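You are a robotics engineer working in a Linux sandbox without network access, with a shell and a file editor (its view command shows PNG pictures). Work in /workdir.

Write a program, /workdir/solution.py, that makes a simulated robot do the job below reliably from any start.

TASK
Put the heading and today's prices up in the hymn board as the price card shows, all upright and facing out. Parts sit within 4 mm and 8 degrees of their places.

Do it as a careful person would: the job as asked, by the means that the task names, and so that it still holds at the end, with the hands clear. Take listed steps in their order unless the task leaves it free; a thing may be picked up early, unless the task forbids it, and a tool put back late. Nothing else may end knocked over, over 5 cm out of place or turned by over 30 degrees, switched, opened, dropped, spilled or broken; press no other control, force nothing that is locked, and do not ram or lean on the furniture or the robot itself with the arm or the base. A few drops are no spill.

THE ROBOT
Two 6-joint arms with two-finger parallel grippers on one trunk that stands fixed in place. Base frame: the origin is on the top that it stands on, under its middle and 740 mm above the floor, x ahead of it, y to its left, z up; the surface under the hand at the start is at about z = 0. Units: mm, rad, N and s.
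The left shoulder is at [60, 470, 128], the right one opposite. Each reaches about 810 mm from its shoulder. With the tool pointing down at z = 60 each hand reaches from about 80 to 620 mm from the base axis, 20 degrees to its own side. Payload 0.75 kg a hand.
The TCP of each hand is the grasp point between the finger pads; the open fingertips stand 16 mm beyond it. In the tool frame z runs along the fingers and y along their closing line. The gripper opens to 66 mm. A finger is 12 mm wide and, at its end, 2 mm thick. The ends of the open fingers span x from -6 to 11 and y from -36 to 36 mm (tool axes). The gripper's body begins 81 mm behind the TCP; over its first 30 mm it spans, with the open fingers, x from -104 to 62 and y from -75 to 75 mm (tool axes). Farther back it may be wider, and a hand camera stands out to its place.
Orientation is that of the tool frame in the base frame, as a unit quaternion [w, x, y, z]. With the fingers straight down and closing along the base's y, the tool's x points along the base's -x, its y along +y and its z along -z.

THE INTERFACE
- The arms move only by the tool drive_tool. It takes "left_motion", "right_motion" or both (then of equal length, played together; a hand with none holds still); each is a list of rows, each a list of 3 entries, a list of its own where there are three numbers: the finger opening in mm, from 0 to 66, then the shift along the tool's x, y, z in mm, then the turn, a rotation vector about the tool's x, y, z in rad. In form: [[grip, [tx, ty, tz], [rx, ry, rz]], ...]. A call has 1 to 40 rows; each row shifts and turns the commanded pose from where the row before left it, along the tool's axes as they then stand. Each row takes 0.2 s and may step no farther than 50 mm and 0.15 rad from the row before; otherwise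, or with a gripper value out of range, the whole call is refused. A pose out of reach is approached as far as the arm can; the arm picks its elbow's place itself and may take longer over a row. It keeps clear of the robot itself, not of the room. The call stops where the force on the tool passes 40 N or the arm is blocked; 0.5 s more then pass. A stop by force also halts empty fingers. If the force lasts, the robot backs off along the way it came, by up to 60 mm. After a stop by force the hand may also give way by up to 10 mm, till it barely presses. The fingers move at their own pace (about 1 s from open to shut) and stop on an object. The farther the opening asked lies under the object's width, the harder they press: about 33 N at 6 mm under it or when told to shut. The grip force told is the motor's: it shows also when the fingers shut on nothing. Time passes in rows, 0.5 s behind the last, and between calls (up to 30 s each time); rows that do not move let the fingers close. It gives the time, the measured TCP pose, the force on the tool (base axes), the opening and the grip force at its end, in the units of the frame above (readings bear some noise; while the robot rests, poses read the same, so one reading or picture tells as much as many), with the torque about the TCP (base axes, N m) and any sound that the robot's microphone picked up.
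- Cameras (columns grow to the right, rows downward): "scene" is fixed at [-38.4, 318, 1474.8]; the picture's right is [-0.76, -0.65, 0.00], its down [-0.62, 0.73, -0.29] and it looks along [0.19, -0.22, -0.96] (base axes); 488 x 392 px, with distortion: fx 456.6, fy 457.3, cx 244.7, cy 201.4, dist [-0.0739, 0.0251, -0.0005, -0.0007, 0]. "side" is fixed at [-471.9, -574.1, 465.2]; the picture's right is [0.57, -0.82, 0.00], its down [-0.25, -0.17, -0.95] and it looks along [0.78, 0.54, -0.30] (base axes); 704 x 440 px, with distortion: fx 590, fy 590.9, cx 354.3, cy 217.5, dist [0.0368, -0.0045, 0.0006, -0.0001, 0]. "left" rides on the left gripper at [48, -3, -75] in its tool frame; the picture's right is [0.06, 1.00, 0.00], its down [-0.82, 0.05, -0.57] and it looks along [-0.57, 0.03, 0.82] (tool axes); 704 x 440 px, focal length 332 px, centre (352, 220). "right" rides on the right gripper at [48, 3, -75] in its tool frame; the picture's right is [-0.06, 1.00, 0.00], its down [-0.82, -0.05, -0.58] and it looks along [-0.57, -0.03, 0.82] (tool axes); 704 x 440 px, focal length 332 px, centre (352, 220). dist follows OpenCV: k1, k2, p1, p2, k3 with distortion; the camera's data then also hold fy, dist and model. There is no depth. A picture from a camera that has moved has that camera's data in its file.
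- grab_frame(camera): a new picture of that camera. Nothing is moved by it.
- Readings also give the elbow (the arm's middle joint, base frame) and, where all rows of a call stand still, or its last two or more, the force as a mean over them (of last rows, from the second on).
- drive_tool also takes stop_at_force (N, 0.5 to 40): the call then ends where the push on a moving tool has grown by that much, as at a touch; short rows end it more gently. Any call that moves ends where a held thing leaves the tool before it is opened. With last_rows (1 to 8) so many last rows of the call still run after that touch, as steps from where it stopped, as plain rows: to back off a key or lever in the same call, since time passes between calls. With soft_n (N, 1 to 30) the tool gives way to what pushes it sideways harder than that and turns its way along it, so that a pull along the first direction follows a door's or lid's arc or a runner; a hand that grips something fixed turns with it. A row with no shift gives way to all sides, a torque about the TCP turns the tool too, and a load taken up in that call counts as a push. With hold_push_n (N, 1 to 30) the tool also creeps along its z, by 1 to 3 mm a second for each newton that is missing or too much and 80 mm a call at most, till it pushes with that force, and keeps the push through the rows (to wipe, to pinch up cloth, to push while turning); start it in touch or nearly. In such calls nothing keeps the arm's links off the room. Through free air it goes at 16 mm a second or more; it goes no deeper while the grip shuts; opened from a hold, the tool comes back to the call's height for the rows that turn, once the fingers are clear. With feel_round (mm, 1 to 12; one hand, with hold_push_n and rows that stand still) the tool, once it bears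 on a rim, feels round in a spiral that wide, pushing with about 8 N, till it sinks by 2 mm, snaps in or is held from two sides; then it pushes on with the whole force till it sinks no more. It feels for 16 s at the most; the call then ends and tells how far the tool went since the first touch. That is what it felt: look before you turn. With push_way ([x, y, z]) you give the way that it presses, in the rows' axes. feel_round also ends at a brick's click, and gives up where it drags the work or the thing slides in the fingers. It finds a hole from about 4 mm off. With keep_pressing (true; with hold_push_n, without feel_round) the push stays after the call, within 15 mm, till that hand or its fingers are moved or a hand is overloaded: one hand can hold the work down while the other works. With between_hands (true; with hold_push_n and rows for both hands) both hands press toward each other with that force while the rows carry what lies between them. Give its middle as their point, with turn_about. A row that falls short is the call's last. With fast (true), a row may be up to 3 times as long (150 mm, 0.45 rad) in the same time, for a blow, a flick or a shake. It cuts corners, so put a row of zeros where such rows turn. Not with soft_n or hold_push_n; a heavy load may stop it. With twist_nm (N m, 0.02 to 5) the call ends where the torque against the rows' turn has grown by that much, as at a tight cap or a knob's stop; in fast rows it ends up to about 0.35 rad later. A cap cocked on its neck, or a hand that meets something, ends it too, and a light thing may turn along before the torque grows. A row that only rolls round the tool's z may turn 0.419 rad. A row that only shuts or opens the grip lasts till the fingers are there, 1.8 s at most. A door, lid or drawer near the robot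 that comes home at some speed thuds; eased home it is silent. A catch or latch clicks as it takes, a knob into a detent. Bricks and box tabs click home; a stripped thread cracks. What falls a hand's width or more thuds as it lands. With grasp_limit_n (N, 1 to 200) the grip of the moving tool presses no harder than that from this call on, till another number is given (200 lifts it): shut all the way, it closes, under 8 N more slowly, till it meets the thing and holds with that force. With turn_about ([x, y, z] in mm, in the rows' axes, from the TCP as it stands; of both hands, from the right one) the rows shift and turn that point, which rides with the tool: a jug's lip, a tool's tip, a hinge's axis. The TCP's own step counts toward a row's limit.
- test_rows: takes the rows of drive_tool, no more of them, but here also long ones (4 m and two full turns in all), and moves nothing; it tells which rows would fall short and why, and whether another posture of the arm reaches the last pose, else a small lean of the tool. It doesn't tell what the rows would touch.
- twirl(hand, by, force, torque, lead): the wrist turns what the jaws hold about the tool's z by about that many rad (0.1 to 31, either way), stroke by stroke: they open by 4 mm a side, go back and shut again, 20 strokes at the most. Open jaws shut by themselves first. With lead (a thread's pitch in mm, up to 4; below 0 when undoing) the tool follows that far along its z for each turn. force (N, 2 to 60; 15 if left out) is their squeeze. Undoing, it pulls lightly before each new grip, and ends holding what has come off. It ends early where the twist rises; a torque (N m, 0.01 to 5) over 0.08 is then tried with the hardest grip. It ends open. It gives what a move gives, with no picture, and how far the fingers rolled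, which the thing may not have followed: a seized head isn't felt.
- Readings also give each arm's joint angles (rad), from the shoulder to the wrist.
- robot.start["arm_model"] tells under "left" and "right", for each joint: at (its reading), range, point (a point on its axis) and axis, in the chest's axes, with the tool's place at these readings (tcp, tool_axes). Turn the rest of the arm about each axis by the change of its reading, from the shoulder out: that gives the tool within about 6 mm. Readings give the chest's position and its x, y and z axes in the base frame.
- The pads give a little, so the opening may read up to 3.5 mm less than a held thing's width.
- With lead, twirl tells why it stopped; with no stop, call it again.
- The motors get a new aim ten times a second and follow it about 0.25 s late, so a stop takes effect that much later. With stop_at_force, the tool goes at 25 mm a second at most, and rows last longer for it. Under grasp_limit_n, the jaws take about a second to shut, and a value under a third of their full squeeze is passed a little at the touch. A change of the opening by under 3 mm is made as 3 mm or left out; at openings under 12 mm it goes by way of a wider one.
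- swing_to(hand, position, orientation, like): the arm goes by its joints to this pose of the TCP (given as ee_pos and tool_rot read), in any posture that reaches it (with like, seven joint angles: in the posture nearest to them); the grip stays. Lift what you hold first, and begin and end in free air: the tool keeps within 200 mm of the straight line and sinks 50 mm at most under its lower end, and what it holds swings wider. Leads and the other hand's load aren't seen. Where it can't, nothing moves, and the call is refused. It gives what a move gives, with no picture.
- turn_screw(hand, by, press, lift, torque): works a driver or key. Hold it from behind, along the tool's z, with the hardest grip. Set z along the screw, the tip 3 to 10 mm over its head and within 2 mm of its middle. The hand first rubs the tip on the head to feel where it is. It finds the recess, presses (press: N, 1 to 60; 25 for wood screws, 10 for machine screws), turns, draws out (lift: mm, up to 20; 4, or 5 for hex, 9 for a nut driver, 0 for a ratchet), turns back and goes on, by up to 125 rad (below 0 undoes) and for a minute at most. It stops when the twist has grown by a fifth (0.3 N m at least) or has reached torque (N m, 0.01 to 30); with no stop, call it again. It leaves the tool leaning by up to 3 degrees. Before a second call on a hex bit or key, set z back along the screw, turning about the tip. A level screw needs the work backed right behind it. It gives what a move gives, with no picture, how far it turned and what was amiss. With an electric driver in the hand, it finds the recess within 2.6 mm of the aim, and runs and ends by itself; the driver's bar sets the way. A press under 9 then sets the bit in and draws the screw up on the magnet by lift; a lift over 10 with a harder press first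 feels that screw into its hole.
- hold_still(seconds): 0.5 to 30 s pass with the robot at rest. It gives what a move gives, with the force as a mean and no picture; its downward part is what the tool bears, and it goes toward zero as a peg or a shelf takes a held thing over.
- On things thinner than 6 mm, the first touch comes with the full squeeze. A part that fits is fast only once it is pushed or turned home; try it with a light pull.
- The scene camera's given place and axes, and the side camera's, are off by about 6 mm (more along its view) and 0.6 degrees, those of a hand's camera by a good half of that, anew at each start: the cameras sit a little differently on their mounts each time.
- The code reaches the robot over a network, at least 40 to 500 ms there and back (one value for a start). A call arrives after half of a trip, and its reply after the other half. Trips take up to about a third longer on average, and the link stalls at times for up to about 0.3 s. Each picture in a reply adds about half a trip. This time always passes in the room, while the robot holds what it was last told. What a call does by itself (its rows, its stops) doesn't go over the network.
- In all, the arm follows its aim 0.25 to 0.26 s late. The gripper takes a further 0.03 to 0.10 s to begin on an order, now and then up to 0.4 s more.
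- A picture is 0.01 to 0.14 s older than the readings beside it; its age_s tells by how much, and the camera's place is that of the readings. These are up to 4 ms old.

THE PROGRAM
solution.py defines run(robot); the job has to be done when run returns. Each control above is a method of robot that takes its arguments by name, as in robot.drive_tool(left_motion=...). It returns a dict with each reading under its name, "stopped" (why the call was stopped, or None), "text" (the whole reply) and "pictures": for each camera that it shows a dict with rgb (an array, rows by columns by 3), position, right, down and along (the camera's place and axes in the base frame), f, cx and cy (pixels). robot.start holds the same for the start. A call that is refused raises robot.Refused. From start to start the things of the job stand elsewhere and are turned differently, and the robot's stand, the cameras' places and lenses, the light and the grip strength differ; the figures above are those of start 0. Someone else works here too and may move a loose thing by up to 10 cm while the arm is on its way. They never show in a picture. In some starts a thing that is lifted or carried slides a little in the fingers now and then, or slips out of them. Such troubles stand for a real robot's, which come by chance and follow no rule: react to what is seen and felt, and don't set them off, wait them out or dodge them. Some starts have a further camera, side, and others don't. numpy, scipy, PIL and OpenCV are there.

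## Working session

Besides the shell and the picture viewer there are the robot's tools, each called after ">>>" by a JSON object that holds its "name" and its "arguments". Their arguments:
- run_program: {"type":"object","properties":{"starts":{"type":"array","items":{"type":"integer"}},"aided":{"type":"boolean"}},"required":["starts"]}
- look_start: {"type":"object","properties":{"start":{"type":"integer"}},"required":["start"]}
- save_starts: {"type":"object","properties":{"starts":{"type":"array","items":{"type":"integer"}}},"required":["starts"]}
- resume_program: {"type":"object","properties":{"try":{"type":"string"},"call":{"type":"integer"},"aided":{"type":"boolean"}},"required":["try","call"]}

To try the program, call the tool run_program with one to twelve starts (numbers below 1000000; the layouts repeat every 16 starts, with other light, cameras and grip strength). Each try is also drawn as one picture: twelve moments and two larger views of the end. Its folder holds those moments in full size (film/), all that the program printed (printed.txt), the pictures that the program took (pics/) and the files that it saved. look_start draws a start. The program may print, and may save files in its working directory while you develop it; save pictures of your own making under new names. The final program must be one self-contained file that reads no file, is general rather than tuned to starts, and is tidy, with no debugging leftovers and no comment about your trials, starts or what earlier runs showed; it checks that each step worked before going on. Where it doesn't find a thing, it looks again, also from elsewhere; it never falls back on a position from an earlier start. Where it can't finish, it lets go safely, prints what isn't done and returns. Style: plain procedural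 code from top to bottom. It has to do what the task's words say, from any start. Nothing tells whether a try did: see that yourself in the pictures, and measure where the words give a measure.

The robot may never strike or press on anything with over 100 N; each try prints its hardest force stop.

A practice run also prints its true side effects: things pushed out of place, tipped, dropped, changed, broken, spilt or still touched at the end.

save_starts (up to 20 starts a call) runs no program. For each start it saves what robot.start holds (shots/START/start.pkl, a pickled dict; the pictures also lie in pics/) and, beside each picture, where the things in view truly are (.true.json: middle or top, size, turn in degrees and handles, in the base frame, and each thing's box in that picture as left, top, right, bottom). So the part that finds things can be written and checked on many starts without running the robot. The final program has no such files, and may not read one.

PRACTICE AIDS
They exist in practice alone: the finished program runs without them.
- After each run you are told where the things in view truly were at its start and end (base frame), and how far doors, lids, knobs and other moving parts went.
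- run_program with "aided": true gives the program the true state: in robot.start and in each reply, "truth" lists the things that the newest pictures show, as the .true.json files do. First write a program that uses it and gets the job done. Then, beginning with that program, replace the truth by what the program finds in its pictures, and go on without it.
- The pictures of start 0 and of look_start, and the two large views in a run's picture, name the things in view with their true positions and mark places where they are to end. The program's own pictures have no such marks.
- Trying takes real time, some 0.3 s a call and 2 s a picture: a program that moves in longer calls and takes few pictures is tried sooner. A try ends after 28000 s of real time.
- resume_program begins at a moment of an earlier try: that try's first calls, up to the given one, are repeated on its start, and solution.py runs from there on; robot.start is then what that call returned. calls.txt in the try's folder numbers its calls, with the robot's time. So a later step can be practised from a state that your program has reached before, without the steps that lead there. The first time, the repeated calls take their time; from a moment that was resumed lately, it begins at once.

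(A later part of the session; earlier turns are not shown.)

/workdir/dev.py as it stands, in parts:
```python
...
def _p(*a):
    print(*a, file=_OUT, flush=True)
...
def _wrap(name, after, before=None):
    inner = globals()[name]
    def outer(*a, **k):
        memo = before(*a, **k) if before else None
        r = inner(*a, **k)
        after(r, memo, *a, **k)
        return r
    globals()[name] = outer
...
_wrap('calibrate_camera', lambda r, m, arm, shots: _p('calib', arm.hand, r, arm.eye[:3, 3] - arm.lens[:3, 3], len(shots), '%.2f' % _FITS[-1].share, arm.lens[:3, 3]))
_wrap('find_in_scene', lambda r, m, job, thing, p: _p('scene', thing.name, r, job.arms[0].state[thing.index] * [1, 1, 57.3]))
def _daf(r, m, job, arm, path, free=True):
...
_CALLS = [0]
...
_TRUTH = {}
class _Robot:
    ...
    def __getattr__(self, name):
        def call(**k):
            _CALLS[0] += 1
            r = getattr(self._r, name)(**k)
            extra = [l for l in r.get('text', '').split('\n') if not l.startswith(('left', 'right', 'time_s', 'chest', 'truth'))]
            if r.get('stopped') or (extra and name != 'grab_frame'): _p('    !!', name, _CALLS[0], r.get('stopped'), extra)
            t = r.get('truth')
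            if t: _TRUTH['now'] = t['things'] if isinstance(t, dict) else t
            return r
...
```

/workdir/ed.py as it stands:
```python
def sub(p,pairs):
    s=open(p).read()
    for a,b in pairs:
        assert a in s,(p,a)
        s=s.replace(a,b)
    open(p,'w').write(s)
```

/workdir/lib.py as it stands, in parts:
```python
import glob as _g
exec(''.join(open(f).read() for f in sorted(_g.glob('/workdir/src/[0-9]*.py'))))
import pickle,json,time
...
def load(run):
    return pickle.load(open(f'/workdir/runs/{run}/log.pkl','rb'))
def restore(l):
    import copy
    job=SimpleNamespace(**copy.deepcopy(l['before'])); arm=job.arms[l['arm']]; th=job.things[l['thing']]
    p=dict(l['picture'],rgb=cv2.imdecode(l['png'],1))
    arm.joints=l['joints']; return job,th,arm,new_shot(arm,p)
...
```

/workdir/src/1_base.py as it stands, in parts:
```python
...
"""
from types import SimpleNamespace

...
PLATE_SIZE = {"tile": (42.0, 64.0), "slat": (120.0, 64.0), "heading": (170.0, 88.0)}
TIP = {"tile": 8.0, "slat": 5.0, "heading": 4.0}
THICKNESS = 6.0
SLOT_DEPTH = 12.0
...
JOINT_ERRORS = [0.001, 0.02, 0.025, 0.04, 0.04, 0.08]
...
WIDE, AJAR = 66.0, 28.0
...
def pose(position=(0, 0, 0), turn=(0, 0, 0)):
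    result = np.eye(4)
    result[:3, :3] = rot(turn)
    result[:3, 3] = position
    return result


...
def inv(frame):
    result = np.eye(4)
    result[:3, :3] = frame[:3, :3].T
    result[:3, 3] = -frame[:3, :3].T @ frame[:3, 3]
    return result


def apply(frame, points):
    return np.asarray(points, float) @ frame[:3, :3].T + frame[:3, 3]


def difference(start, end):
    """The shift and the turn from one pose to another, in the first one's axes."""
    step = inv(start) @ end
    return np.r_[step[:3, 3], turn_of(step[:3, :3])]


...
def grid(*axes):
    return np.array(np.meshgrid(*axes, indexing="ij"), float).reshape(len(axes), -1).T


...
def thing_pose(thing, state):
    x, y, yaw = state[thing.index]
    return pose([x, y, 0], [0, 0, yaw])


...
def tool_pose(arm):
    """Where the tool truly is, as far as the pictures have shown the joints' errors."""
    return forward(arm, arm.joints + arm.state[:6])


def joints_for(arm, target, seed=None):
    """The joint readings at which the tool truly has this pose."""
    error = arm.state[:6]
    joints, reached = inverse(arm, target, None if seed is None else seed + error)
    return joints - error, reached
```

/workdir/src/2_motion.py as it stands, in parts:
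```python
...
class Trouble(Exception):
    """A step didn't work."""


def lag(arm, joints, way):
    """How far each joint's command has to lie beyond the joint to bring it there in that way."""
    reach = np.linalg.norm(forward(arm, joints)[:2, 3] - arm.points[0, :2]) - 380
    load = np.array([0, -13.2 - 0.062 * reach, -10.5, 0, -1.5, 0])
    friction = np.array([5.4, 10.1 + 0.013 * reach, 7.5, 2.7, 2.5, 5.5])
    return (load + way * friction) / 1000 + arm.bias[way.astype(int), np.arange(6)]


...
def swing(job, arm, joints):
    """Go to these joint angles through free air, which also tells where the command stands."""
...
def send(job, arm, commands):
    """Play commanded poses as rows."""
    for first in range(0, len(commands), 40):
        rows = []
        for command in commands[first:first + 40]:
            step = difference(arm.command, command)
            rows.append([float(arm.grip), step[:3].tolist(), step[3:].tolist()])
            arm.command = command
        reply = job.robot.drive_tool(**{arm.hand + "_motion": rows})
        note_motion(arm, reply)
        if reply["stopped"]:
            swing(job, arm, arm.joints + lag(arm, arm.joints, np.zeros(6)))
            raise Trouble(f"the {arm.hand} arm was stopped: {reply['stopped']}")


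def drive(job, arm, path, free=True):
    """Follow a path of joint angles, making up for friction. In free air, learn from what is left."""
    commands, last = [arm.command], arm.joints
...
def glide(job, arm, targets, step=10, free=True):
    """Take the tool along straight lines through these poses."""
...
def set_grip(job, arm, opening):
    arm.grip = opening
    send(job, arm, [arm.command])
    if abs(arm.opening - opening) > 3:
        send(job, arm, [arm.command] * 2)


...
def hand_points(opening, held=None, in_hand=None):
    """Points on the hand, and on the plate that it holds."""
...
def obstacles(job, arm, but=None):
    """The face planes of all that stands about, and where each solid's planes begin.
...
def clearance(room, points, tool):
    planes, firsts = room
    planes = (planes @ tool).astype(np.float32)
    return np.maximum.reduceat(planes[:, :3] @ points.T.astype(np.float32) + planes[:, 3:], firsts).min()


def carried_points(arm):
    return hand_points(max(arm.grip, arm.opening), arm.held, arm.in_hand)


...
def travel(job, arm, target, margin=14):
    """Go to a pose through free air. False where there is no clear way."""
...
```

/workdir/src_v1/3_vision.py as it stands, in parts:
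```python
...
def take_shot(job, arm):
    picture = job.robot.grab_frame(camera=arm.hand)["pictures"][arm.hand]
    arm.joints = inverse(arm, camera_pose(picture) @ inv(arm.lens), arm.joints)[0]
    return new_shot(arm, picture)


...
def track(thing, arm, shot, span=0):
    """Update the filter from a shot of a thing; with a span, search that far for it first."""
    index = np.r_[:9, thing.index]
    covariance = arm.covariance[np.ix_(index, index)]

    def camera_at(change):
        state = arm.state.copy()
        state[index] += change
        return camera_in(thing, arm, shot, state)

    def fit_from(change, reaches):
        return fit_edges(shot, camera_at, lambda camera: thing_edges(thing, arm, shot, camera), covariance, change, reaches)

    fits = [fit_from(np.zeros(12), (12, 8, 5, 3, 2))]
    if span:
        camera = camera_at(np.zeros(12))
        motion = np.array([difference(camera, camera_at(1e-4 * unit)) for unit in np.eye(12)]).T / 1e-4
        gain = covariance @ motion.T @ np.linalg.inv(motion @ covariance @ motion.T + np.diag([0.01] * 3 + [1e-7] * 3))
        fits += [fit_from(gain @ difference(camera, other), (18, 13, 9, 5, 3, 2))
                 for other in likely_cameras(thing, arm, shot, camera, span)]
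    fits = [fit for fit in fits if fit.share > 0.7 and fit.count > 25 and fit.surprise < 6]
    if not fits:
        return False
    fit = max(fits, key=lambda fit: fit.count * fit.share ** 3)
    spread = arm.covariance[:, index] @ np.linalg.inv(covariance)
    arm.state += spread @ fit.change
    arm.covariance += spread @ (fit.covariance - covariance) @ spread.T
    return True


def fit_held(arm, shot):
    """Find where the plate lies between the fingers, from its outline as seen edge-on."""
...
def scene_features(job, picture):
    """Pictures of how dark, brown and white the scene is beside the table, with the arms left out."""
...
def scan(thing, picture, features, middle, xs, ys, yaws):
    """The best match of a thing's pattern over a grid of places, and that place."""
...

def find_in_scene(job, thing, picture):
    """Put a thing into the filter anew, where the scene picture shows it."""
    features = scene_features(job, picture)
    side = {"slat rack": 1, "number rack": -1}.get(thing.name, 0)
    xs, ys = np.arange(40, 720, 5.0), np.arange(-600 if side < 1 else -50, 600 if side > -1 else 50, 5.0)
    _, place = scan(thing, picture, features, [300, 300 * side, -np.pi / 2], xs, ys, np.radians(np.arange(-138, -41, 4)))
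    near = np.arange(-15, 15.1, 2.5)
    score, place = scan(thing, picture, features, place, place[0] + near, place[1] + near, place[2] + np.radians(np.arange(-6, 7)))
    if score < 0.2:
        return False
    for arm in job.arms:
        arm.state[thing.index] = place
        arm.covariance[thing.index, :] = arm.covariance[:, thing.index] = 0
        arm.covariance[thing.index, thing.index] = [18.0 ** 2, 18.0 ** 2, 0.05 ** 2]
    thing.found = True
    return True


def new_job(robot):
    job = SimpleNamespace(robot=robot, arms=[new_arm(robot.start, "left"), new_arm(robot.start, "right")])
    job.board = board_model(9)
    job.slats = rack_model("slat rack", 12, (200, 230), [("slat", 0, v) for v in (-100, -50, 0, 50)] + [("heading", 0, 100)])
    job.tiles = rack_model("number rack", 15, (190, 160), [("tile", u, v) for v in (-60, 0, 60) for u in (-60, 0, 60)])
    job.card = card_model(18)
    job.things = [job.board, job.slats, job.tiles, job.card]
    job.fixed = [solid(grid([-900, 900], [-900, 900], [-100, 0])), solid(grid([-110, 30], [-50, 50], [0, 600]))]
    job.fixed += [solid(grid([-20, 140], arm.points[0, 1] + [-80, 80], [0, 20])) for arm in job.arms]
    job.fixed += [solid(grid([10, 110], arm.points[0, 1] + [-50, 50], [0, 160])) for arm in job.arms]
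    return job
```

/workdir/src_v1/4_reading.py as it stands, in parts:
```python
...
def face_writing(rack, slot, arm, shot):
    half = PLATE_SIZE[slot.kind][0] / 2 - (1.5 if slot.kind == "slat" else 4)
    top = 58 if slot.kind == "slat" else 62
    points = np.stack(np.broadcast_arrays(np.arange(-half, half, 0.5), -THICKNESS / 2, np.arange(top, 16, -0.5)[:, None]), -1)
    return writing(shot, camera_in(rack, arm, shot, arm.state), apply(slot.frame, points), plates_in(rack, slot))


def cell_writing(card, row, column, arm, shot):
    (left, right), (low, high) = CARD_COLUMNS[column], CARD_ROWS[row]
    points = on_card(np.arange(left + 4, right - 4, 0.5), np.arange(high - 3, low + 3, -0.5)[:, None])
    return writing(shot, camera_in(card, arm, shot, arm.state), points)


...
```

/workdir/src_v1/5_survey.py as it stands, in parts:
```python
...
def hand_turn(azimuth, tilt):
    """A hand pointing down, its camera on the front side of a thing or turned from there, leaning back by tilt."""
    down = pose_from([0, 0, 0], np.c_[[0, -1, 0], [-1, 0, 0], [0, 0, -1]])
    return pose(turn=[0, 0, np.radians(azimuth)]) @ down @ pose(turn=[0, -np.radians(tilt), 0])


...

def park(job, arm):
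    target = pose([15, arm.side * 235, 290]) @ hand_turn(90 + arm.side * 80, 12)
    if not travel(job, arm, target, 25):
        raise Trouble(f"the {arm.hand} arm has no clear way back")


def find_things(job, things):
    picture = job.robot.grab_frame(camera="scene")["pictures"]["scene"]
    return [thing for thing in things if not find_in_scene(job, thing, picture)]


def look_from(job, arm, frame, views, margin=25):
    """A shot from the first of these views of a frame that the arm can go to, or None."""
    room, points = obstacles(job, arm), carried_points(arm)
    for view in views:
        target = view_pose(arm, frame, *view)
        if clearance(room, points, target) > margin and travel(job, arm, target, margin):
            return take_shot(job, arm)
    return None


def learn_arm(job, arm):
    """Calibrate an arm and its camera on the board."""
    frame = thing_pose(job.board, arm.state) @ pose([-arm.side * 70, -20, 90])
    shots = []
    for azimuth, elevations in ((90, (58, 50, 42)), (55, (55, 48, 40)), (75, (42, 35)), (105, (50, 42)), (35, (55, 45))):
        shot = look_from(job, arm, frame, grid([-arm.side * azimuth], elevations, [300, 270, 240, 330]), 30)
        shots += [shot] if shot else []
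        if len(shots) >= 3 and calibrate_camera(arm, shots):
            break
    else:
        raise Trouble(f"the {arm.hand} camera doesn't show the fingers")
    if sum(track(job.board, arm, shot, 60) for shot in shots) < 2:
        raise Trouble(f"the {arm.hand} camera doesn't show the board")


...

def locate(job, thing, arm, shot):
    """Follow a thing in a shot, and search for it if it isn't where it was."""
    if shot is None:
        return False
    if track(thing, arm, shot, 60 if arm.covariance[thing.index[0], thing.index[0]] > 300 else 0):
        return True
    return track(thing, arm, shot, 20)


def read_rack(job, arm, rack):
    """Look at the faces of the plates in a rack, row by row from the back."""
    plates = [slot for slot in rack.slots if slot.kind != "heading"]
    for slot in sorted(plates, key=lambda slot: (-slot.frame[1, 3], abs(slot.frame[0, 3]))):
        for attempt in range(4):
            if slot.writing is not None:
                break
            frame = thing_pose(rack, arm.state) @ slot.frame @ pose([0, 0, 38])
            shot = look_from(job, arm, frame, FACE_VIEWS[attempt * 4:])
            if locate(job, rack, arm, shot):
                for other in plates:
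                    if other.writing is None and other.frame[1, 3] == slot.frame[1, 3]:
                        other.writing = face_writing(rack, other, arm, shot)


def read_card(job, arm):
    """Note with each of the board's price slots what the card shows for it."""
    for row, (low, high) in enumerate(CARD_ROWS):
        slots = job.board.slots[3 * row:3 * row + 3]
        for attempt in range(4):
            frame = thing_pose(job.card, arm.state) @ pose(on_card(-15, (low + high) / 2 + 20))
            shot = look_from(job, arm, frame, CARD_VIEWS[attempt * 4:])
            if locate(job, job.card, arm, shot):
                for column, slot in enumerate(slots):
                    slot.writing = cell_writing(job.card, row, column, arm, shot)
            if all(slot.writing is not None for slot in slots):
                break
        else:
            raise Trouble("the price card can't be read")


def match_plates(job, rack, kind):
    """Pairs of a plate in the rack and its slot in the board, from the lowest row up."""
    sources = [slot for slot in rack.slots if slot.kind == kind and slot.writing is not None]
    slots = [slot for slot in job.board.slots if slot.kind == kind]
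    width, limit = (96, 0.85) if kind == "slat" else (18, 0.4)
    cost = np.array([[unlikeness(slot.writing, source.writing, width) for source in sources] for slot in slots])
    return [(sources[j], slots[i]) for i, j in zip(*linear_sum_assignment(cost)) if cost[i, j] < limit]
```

```bash
cd /workdir && python - <<'EOF'
from ed import sub
s=open('src/3_vision.py').read()
a=s.index('def find_in_scene('); b=s.index('def new_job(')
s=s[:a]+'''def scan_near(thing, picture, features, place, shift, pitch, turn, step):
    near = np.arange(-shift, shift + 0.1, pitch)
    return scan(thing, picture, features, place, place[0] + near, place[1] + near,
                place[2] + np.radians(np.arange(-turn, turn + 0.1, step)))


def find_in_scene(thing, picture, features):
    """A thing's place in the scene picture, or None unless that beats the place where it stood."""
    if thing.scene_place is None:
        side = {"slat rack": 1, "number rack": -1}.get(thing.name, 0)
        xs, ys = np.arange(40, 720, 5.0), np.arange(-600 if side < 1 else -50, 600 if side > -1 else 50, 5.0)
        _, place = scan(thing, picture, features, [300, 300 * side, -np.pi / 2], xs, ys, np.radians(np.arange(-150, -29, 4)))
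        least = 0.2
    else:
        _, place = scan_near(thing, picture, features, thing.scene_place, 120, 5, 32, 4)
        least = max(0.2, scan_near(thing, picture, features, thing.scene_place, 7.5, 2.5, 3, 1.5)[0] + 0.08)
    score, place = scan_near(thing, picture, features, place, 15, 2.5, 6, 1)
    return place if score > least else None


def look_round(job):
    """Put what the scene camera shows at a new place into the filters. Tells which things those are."""
    picture = job.robot.grab_frame(camera="scene")["pictures"]["scene"]
    features, news = scene_features(job, picture), []
    for thing in job.things:
        place = find_in_scene(thing, picture, features)
        if place is None:
            continue
        thing.scene_place = place
        news.append(thing.name)
        for arm in job.arms:
            arm.seen.discard(thing.name)
            arm.state[thing.index] = place
            arm.covariance[thing.index, :] = arm.covariance[:, thing.index] = 0
            arm.covariance[thing.index, thing.index] = [18.0 ** 2, 18.0 ** 2, 0.05 ** 2]
    return news


'''+s[b:]
s=s.replace('''    arm.covariance += spread @ (fit.covariance - covariance) @ spread.T
''','''    arm.covariance += spread @ (fit.covariance - covariance) @ spread.T
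    arm.seen.add(thing.name)
''')
open('src/3_vision.py','w').write(s)

s=open('src/5_survey.py').read()
a=s.index('def find_things('); b=s.index('def look_from(')
s=s[:a]+'''def find_things(job):
    """Clear the scene camera's view and find all things in it."""
    for arm in job.arms:
        swing(job, arm, joints_for(arm, pose([0, 0, 35]) @ arm.read, arm.joints)[0])
    look_round(job)
    for place, azimuth in PARKING:
        for arm in job.arms:
            park(job, arm, place, azimuth)
        for thing in job.things:
            thing.scene_place = None
        look_round(job)
        missing = [thing.name for thing in job.things if thing.scene_place is None]
        if not missing:
            return
    raise Trouble("the scene camera doesn't show the " + " or the ".join(missing))


'''+s[b:]
s=s.replace('''def park(job, arm):
    target = pose([15, arm.side * 235, 290]) @ hand_turn(90 + arm.side * 80, 12)
''','''PARKING = [((15, 235, 290), 80), ((20, 700, 330), -80), ((15, 235, 290), 80)]


def park(job, arm, place=PARKING[0][0], azimuth=PARKING[0][1]):
    target = pose(np.multiply(place, [1, arm.side, 1])) @ hand_turn(90 + arm.side * azimuth, 12)
''')
s=s.replace('''    if sum(track(job.board, arm, shot, 60) for shot in shots) < 2:
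''','''    if job.board.name in look_round(job):
        raise Trouble("the board has been moved")
    if sum(track(job.board, arm, shot, 60) for shot in shots) < 2:
''')
a=s.index('def locate('); b=s.index('def read_rack(')
s=s[:a]+'''def locate(job, arm, thing, shot):
    """Follow a thing in a shot, with a search round its place where that is needed."""
    if thing.name not in arm.seen:
        found = thing.name not in look_round(job) and track(thing, arm, shot, 60)
    else:
        found = track(thing, arm, shot) or (thing.name not in look_round(job) and track(thing, arm, shot, 20))
    if not found:
        raise Trouble(f"the {thing.name} isn't where it was")


def sight(job, arm, thing):
    """Look at a thing from afar, unless the arm's camera has seen it where it stands."""
    if thing.name not in arm.seen:
        frame = thing_pose(thing, arm.state) @ pose([0, 0, 90 if thing is job.board else 40])
        views = grid(-arm.side * np.array([60, 30, 90, 0]), [55, 65, 45], [290, 250, 210])
        locate(job, arm, thing, look_from(job, arm, frame, views))


'''+s[b:]
s=s.replace('''            return take_shot(job, arm)
    return None''','''            return take_shot(job, arm)
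    raise Trouble(f"the {arm.hand} arm has no way to a good view")''').replace('''"""A shot from the first of these views of a frame that the arm can go to, or None."""''','''"""A shot from the first of these views of a frame that the arm can go to."""''')
s=s.replace('''        shot = look_from(job, arm, frame, grid([-arm.side * azimuth], elevations, [300, 270, 240, 330]), 30)
        shots += [shot] if shot else []
''','''        with suppress(NoView):
            shots.append(look_from(job, arm, frame, grid([-arm.side * azimuth], elevations, [300, 270, 240, 330])))
''').replace('raise Trouble(f"the {arm.hand} arm has no way to a good view")','raise NoView(f"the {arm.hand} arm has no way to a good view")')
s=s.replace('''            if locate(job, rack, arm, shot):
                for other in plates:
                    if other.writing is None and other.frame[1, 3] == slot.frame[1, 3]:
                        other.writing = face_writing(rack, other, arm, shot)
''','''            locate(job, arm, rack, shot)
            for other in plates:
                if other.writing is None and other.frame[1, 3] == slot.frame[1, 3]:
                    other.writing = face_writing(rack, other, arm, shot)
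''').replace('''            if locate(job, job.card, arm, shot):
                for column, slot in enumerate(slots):
                    slot.writing = cell_writing(job.card, row, column, arm, shot)
''','''            locate(job, arm, job.card, shot)
            for column, slot in enumerate(slots):
                slot.writing = cell_writing(job.card, row, column, arm, shot)
''')
open('src/5_survey.py','w').write(s)
sub('src/2_motion.py',[('''    """A step didn't work."""
''','''    """A step didn't work."""


class NoView(Trouble):
    """None of the views asked for can be reached."""


class Dropped(Trouble):
    """The plate has left the fingers."""
'''),('''        if reply["stopped"]:
            swing(job, arm, arm.joints + lag(arm, arm.joints, np.zeros(6)))
''','''        if reply["stopped"]:
            swing(job, arm, arm.joints + lag(arm, arm.joints, np.zeros(6)))
        if arm.held and arm.opening < 1.5:
            arm.held = None
            raise Dropped("it slipped out of the fingers")
        if reply["stopped"]:
''')])
sub('src/1_base.py',[("from types import","from contextlib import suppress\nfrom types import"),('TIP = {"tile": 8.0, "slat": 5.0, "heading": 4.0}','TIP = {"tile": 10.0, "slat": 5.0, "heading": 4.0}')])
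EOF
cat > src/6_task.py <<'EOF'


# ---------------------------------------------------------------- taking and placing plates

def slot_pose(arm, thing, slot, up=0.0):
    return thing_pose(thing, arm.state) @ slot.frame @ pose([0, 0, up])


def over_slot(arm, thing, slot, up, along=0.0, back=0.0, tipped=False):
    """A plate's pose with its lower corner on the camera's side so far from the end of a slot's mouth."""
    corner = np.array([-arm.side * PLATE_SIZE[slot.kind][0] / 2, 0, 0])
    tip = -arm.side * tipped * np.radians(TIP[slot.kind])
    return slot_pose(arm, thing, slot, SLOT_DEPTH) @ pose(corner + [-arm.side * along, back, up], [0, tip, 0]) @ pose(-corner)


def grasp_of(arm, kind, tilt):
    """The tool's pose on a plate that it holds by the top edge."""
    return pose([0, 0, PLATE_SIZE[kind][1] - (18 if kind == "heading" else 12)]) @ hand_turn(-arm.side * 90, tilt)


def choose_grasp(job, arm, rack, source, slot):
    """The grasp whose lean leaves room and keeps the elbow bent, both at the rack and at the board."""
    room, points = obstacles(job, arm, source), hand_points(AJAR)
    plates = [slot_pose(arm, rack, source, up) for up in (-2, 35, 70)]
    plates += [slot_pose(arm, job.board, slot, up) for up in (-2, 40)]
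    plates += [over_slot(arm, job.board, slot, up, tipped=True) for up in (-8, 18)]
    best, most = None, -np.inf
    for tilt in range(-15, 50, 5):
        grasp = grasp_of(arm, source.kind, tilt)
        postures = [joints_for(arm, plate @ grasp) for plate in plates]
        space = min(clearance(room, points, plate @ grasp) for plate in plates)
        stretch = max(0, 1.0 - min(joints[2] for joints, _ in postures))
        worth = min(space, 9) + min(space, 14) / 4 - 15 * stretch - abs(tilt - 3) / 15
        if space > 2 and all(reached for _, reached in postures) and worth > most:
            best, most = grasp, worth
    if best is None:
        raise Trouble("it is out of reach")
    return best


def settle(job, arm, target, points, tolerance):
    """Close in on a pose till these points of the tool are near enough to their places."""
    for _ in range(6):
        glide(job, arm, [target])
        miss = (apply(tool_pose(arm), points) - apply(target, points)) * [1, 1, 0.4]
        if np.linalg.norm(miss, axis=1).max() < tolerance:
            break


def pick(job, arm, rack, source, slot):
    """Take a plate out of the rack, held so that it can go into a slot of the board."""
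    look_round(job)
    sight(job, arm, job.board)
    sight(job, arm, rack)
    grasp = choose_grasp(job, arm, rack, source, slot)
    if not travel(job, arm, slot_pose(arm, rack, source, 62) @ grasp):
        raise Trouble("there is no way to it")
    locate(job, arm, rack, take_shot(job, arm))
    set_grip(job, arm, AJAR)
    glide(job, arm, [slot_pose(arm, rack, source, 35) @ grasp])
    settle(job, arm, slot_pose(arm, rack, source) @ grasp, np.zeros((1, 3)), 1.0)
    track(rack, arm, take_shot(job, arm))
    set_grip(job, arm, 0)
    if not 1.5 < arm.opening < 9:
        set_grip(job, arm, AJAR)
        glide(job, arm, [pose([0, 0, 45]) @ tool_pose(arm)])
        raise Trouble("the fingers didn't get it")
    shift = difference(grasp, inv(slot_pose(arm, rack, source)) @ tool_pose(arm))
    arm.held, arm.in_hand = source.kind, inv(grasp @ pose(shift[:3] * [1, 0, 1], shift[3:] * [0, 1, 0]))
    source.filled = False
    glide(job, arm, [pose([0, 0, up]) @ tool_pose(arm) for up in (18, 40)], 5, False)


def lower_corners(arm):
    half = PLATE_SIZE[arm.held][0] / 2
    return apply(arm.in_hand, [[-arm.side * half, 0, 0], [arm.side * half, 0, 0]])


def insert(job, arm, thing, slot, back):
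    """Dip a corner of the held plate into a slot, draw it to the slot's end, right it and press it home."""
    def over(*where):
        return over_slot(arm, thing, slot, *where) @ inv(arm.in_hand)

    room, points = obstacles(job, arm), carried_points(arm)
    views = [over(up, along, -22) for up, along in ((58, 50), (45, 35), (58, 0), (30, 20), (25, 0))]
    if not any(clearance(room, points, view) > 12 and travel(job, arm, view) for view in views):
        raise Trouble("there is no way to its slot")
    shot = take_shot(job, arm)
    fit_held(arm, shot)
    locate(job, arm, thing, shot)
    if not travel(job, arm, over(16, -5, back, True), 8):
        raise Trouble("there is no way to its slot")
    locate(job, arm, thing, take_shot(job, arm))
    glide(job, arm, [over(9, -5, back, True)])
    settle(job, arm, over(4, -5, back, True), lower_corners(arm), 0.8)
    glide(job, arm, [over(-7, -5, back, True)], 2, False)
    note('corner', job, arm, slot)
    glide(job, arm, [over(-7, 2, back, True)], 2, False)
    note('end', job, arm, slot)
    glide(job, arm, [over(-8, 2, back)], 2, False)
    note('upright', job, arm, slot)
    glide(job, arm, [over(-SLOT_DEPTH - 3, 0, back)], 2, False)
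    note('down', job, arm, slot)
    height = apply(inv(slot_pose(arm, thing, slot)) @ tool_pose(arm), lower_corners(arm))[:, 2].max()
    glide(job, arm, [over(-SLOT_DEPTH if height < 6 else 20)], 3, False)
    return height < 6


def note(*a):
    pass


def let_go(job, arm):
    arm.held = None
    set_grip(job, arm, AJAR)
    glide(job, arm, [pose([0, 0, 38]) @ tool_pose(arm)])
    set_grip(job, arm, WIDE)


def place(job, arm, thing, slot):
    """Stand the held plate in a slot."""
    look_round(job)
    sight(job, arm, thing)
    if not any(insert(job, arm, thing, slot, back) for back in (0, 0, 1.2, -1.2)):
        raise Trouble("it doesn't go into its slot")
    slot.filled = True
    let_go(job, arm)
    track(thing, arm, take_shot(job, arm))


def regroup(job, arm):
    """Draw back and look at everything afresh."""
    look_round(job)
    park(job, arm)
    if not arm.held:
        set_grip(job, arm, WIDE)
    look_round(job)
    arm.seen.clear()
    arm.covariance += np.diag(np.r_[np.multiply(JOINT_ERRORS, 0.3), np.zeros(3), np.tile([12, 12, 0.04], 4)] ** 2)


def persist(step, job, arm, *arguments):
    """Do a step, with a fresh look after each failure."""
    for tries_left in (3, 2, 1, 0):
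        try:
            return step(job, arm, *arguments)
        except Trouble as trouble:
            if not tries_left or isinstance(trouble, Dropped):
                raise
            print(f"{step.__name__}: {trouble}; looking again")
            regroup(job, arm)


def run(robot):
    job = new_job(robot)
    left, right = job.arms
    find_things(job)
    persist(learn_arm, job, right)
    persist(read_card, job, right)
    for arm, rack, kind in ((right, job.tiles, "tile"), (left, job.slats, "slat")):
        if arm is left:
            persist(learn_arm, job, arm)
        persist(read_rack, job, arm, rack)
        pairs = match_plates(job, rack, kind)
        if arm is left:
            pairs.append((rack.slots[-1], job.board.slots[-1]))
        for source, slot in pairs:
            try:
                persist(pick, job, arm, rack, source, slot)
                persist(place, job, arm, job.board, slot)
            except Dropped as trouble:
                print(trouble)
                regroup(job, arm)
        park(job, arm)
EOF
python - <<'EOF'
import os; os.chdir('/workdir')
from ed import sub
sub('dev.py',[("""_wrap('find_in_scene', lambda r, m, job, thing, p: _p('scene', thing.name, r, job.arms[0].state[thing.index] * [1, 1, 57.3]))""",
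"""_SC = []
_wrap('scan', lambda r, m, *a: _SC.append(r[0]))
_wrap('find_in_scene', lambda r, m, thing, p, f: (r is not None or _SC[-1] > _SC[-2] + .03) and _p('scene', thing.name, None if r is None else r * [1, 1, 57.3], '%.2f %.2f' % tuple(_SC[-2:]), 'call', _CALLS[0]))
_SEEN = {}
def _watch(T):
    for t in T:
        if t['name'] in ('hymn board', 'number rack', 'slat rack', 'price card'):
            o = _SEEN.get(t['name'], t)
            if np.linalg.norm(np.subtract(o['centre'], t['centre'])) > 8: _p('MOVED', t['name'], o['centre'], o['yaw'], t['centre'], t['yaw'], 'call', _CALLS[0])
            _SEEN[t['name']] = t
_print = print
def print(*a, **k):
    _print(*a, **k)
    if 'file' not in k: _print('PRINT', *a, file=_OUT, flush=True)"""),
("if t: _TRUTH['now'] = t['things'] if isinstance(t, dict) else t","if t: _TRUTH['now'] = t['things'] if isinstance(t, dict) else t; _watch(_TRUTH['now'])")])
EOF
sh mk.sh; python - <<'EOF'
import os; os.chdir('/workdir')
from lib import *
L=load('009_start1'); job,th,arm,shot=restore(L[-1])
for arm in job.arms:
    for place,az in PARKING[:2]+[((20,700,330),-60),((60,720,330),-90)]:
        print(joints_for(arm,pose(np.multiply(place, [1, arm.side, 1])) @ hand_turn(90 + arm.side * az, 12)))
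EOF
```

```text
(array([ 1.76, -0.52,  1.86, -0.02,  1.58,  0.03]), True)
(array([-1.74, -0.5 ,  1.71, -0.02,  1.72,  0.02]), True)
(array([-1.67, -0.49,  1.7 , -0.1 ,  1.73,  0.42]), True)
(array([-1.57, -0.45,  1.67, -0.02,  1.7 ,  0.02]), True)
(array([ 1.77, -0.51,  1.85,  0.03,  1.61, -0.02]), True)
(array([-1.74, -0.49,  1.7 ,  0.03,  1.75, -0.04]), True)
(array([-1.67, -0.48,  1.69, -0.05,  1.76,  0.36]), True)
(array([-1.57, -0.44,  1.67,  0.04,  1.73, -0.04]), True)
```

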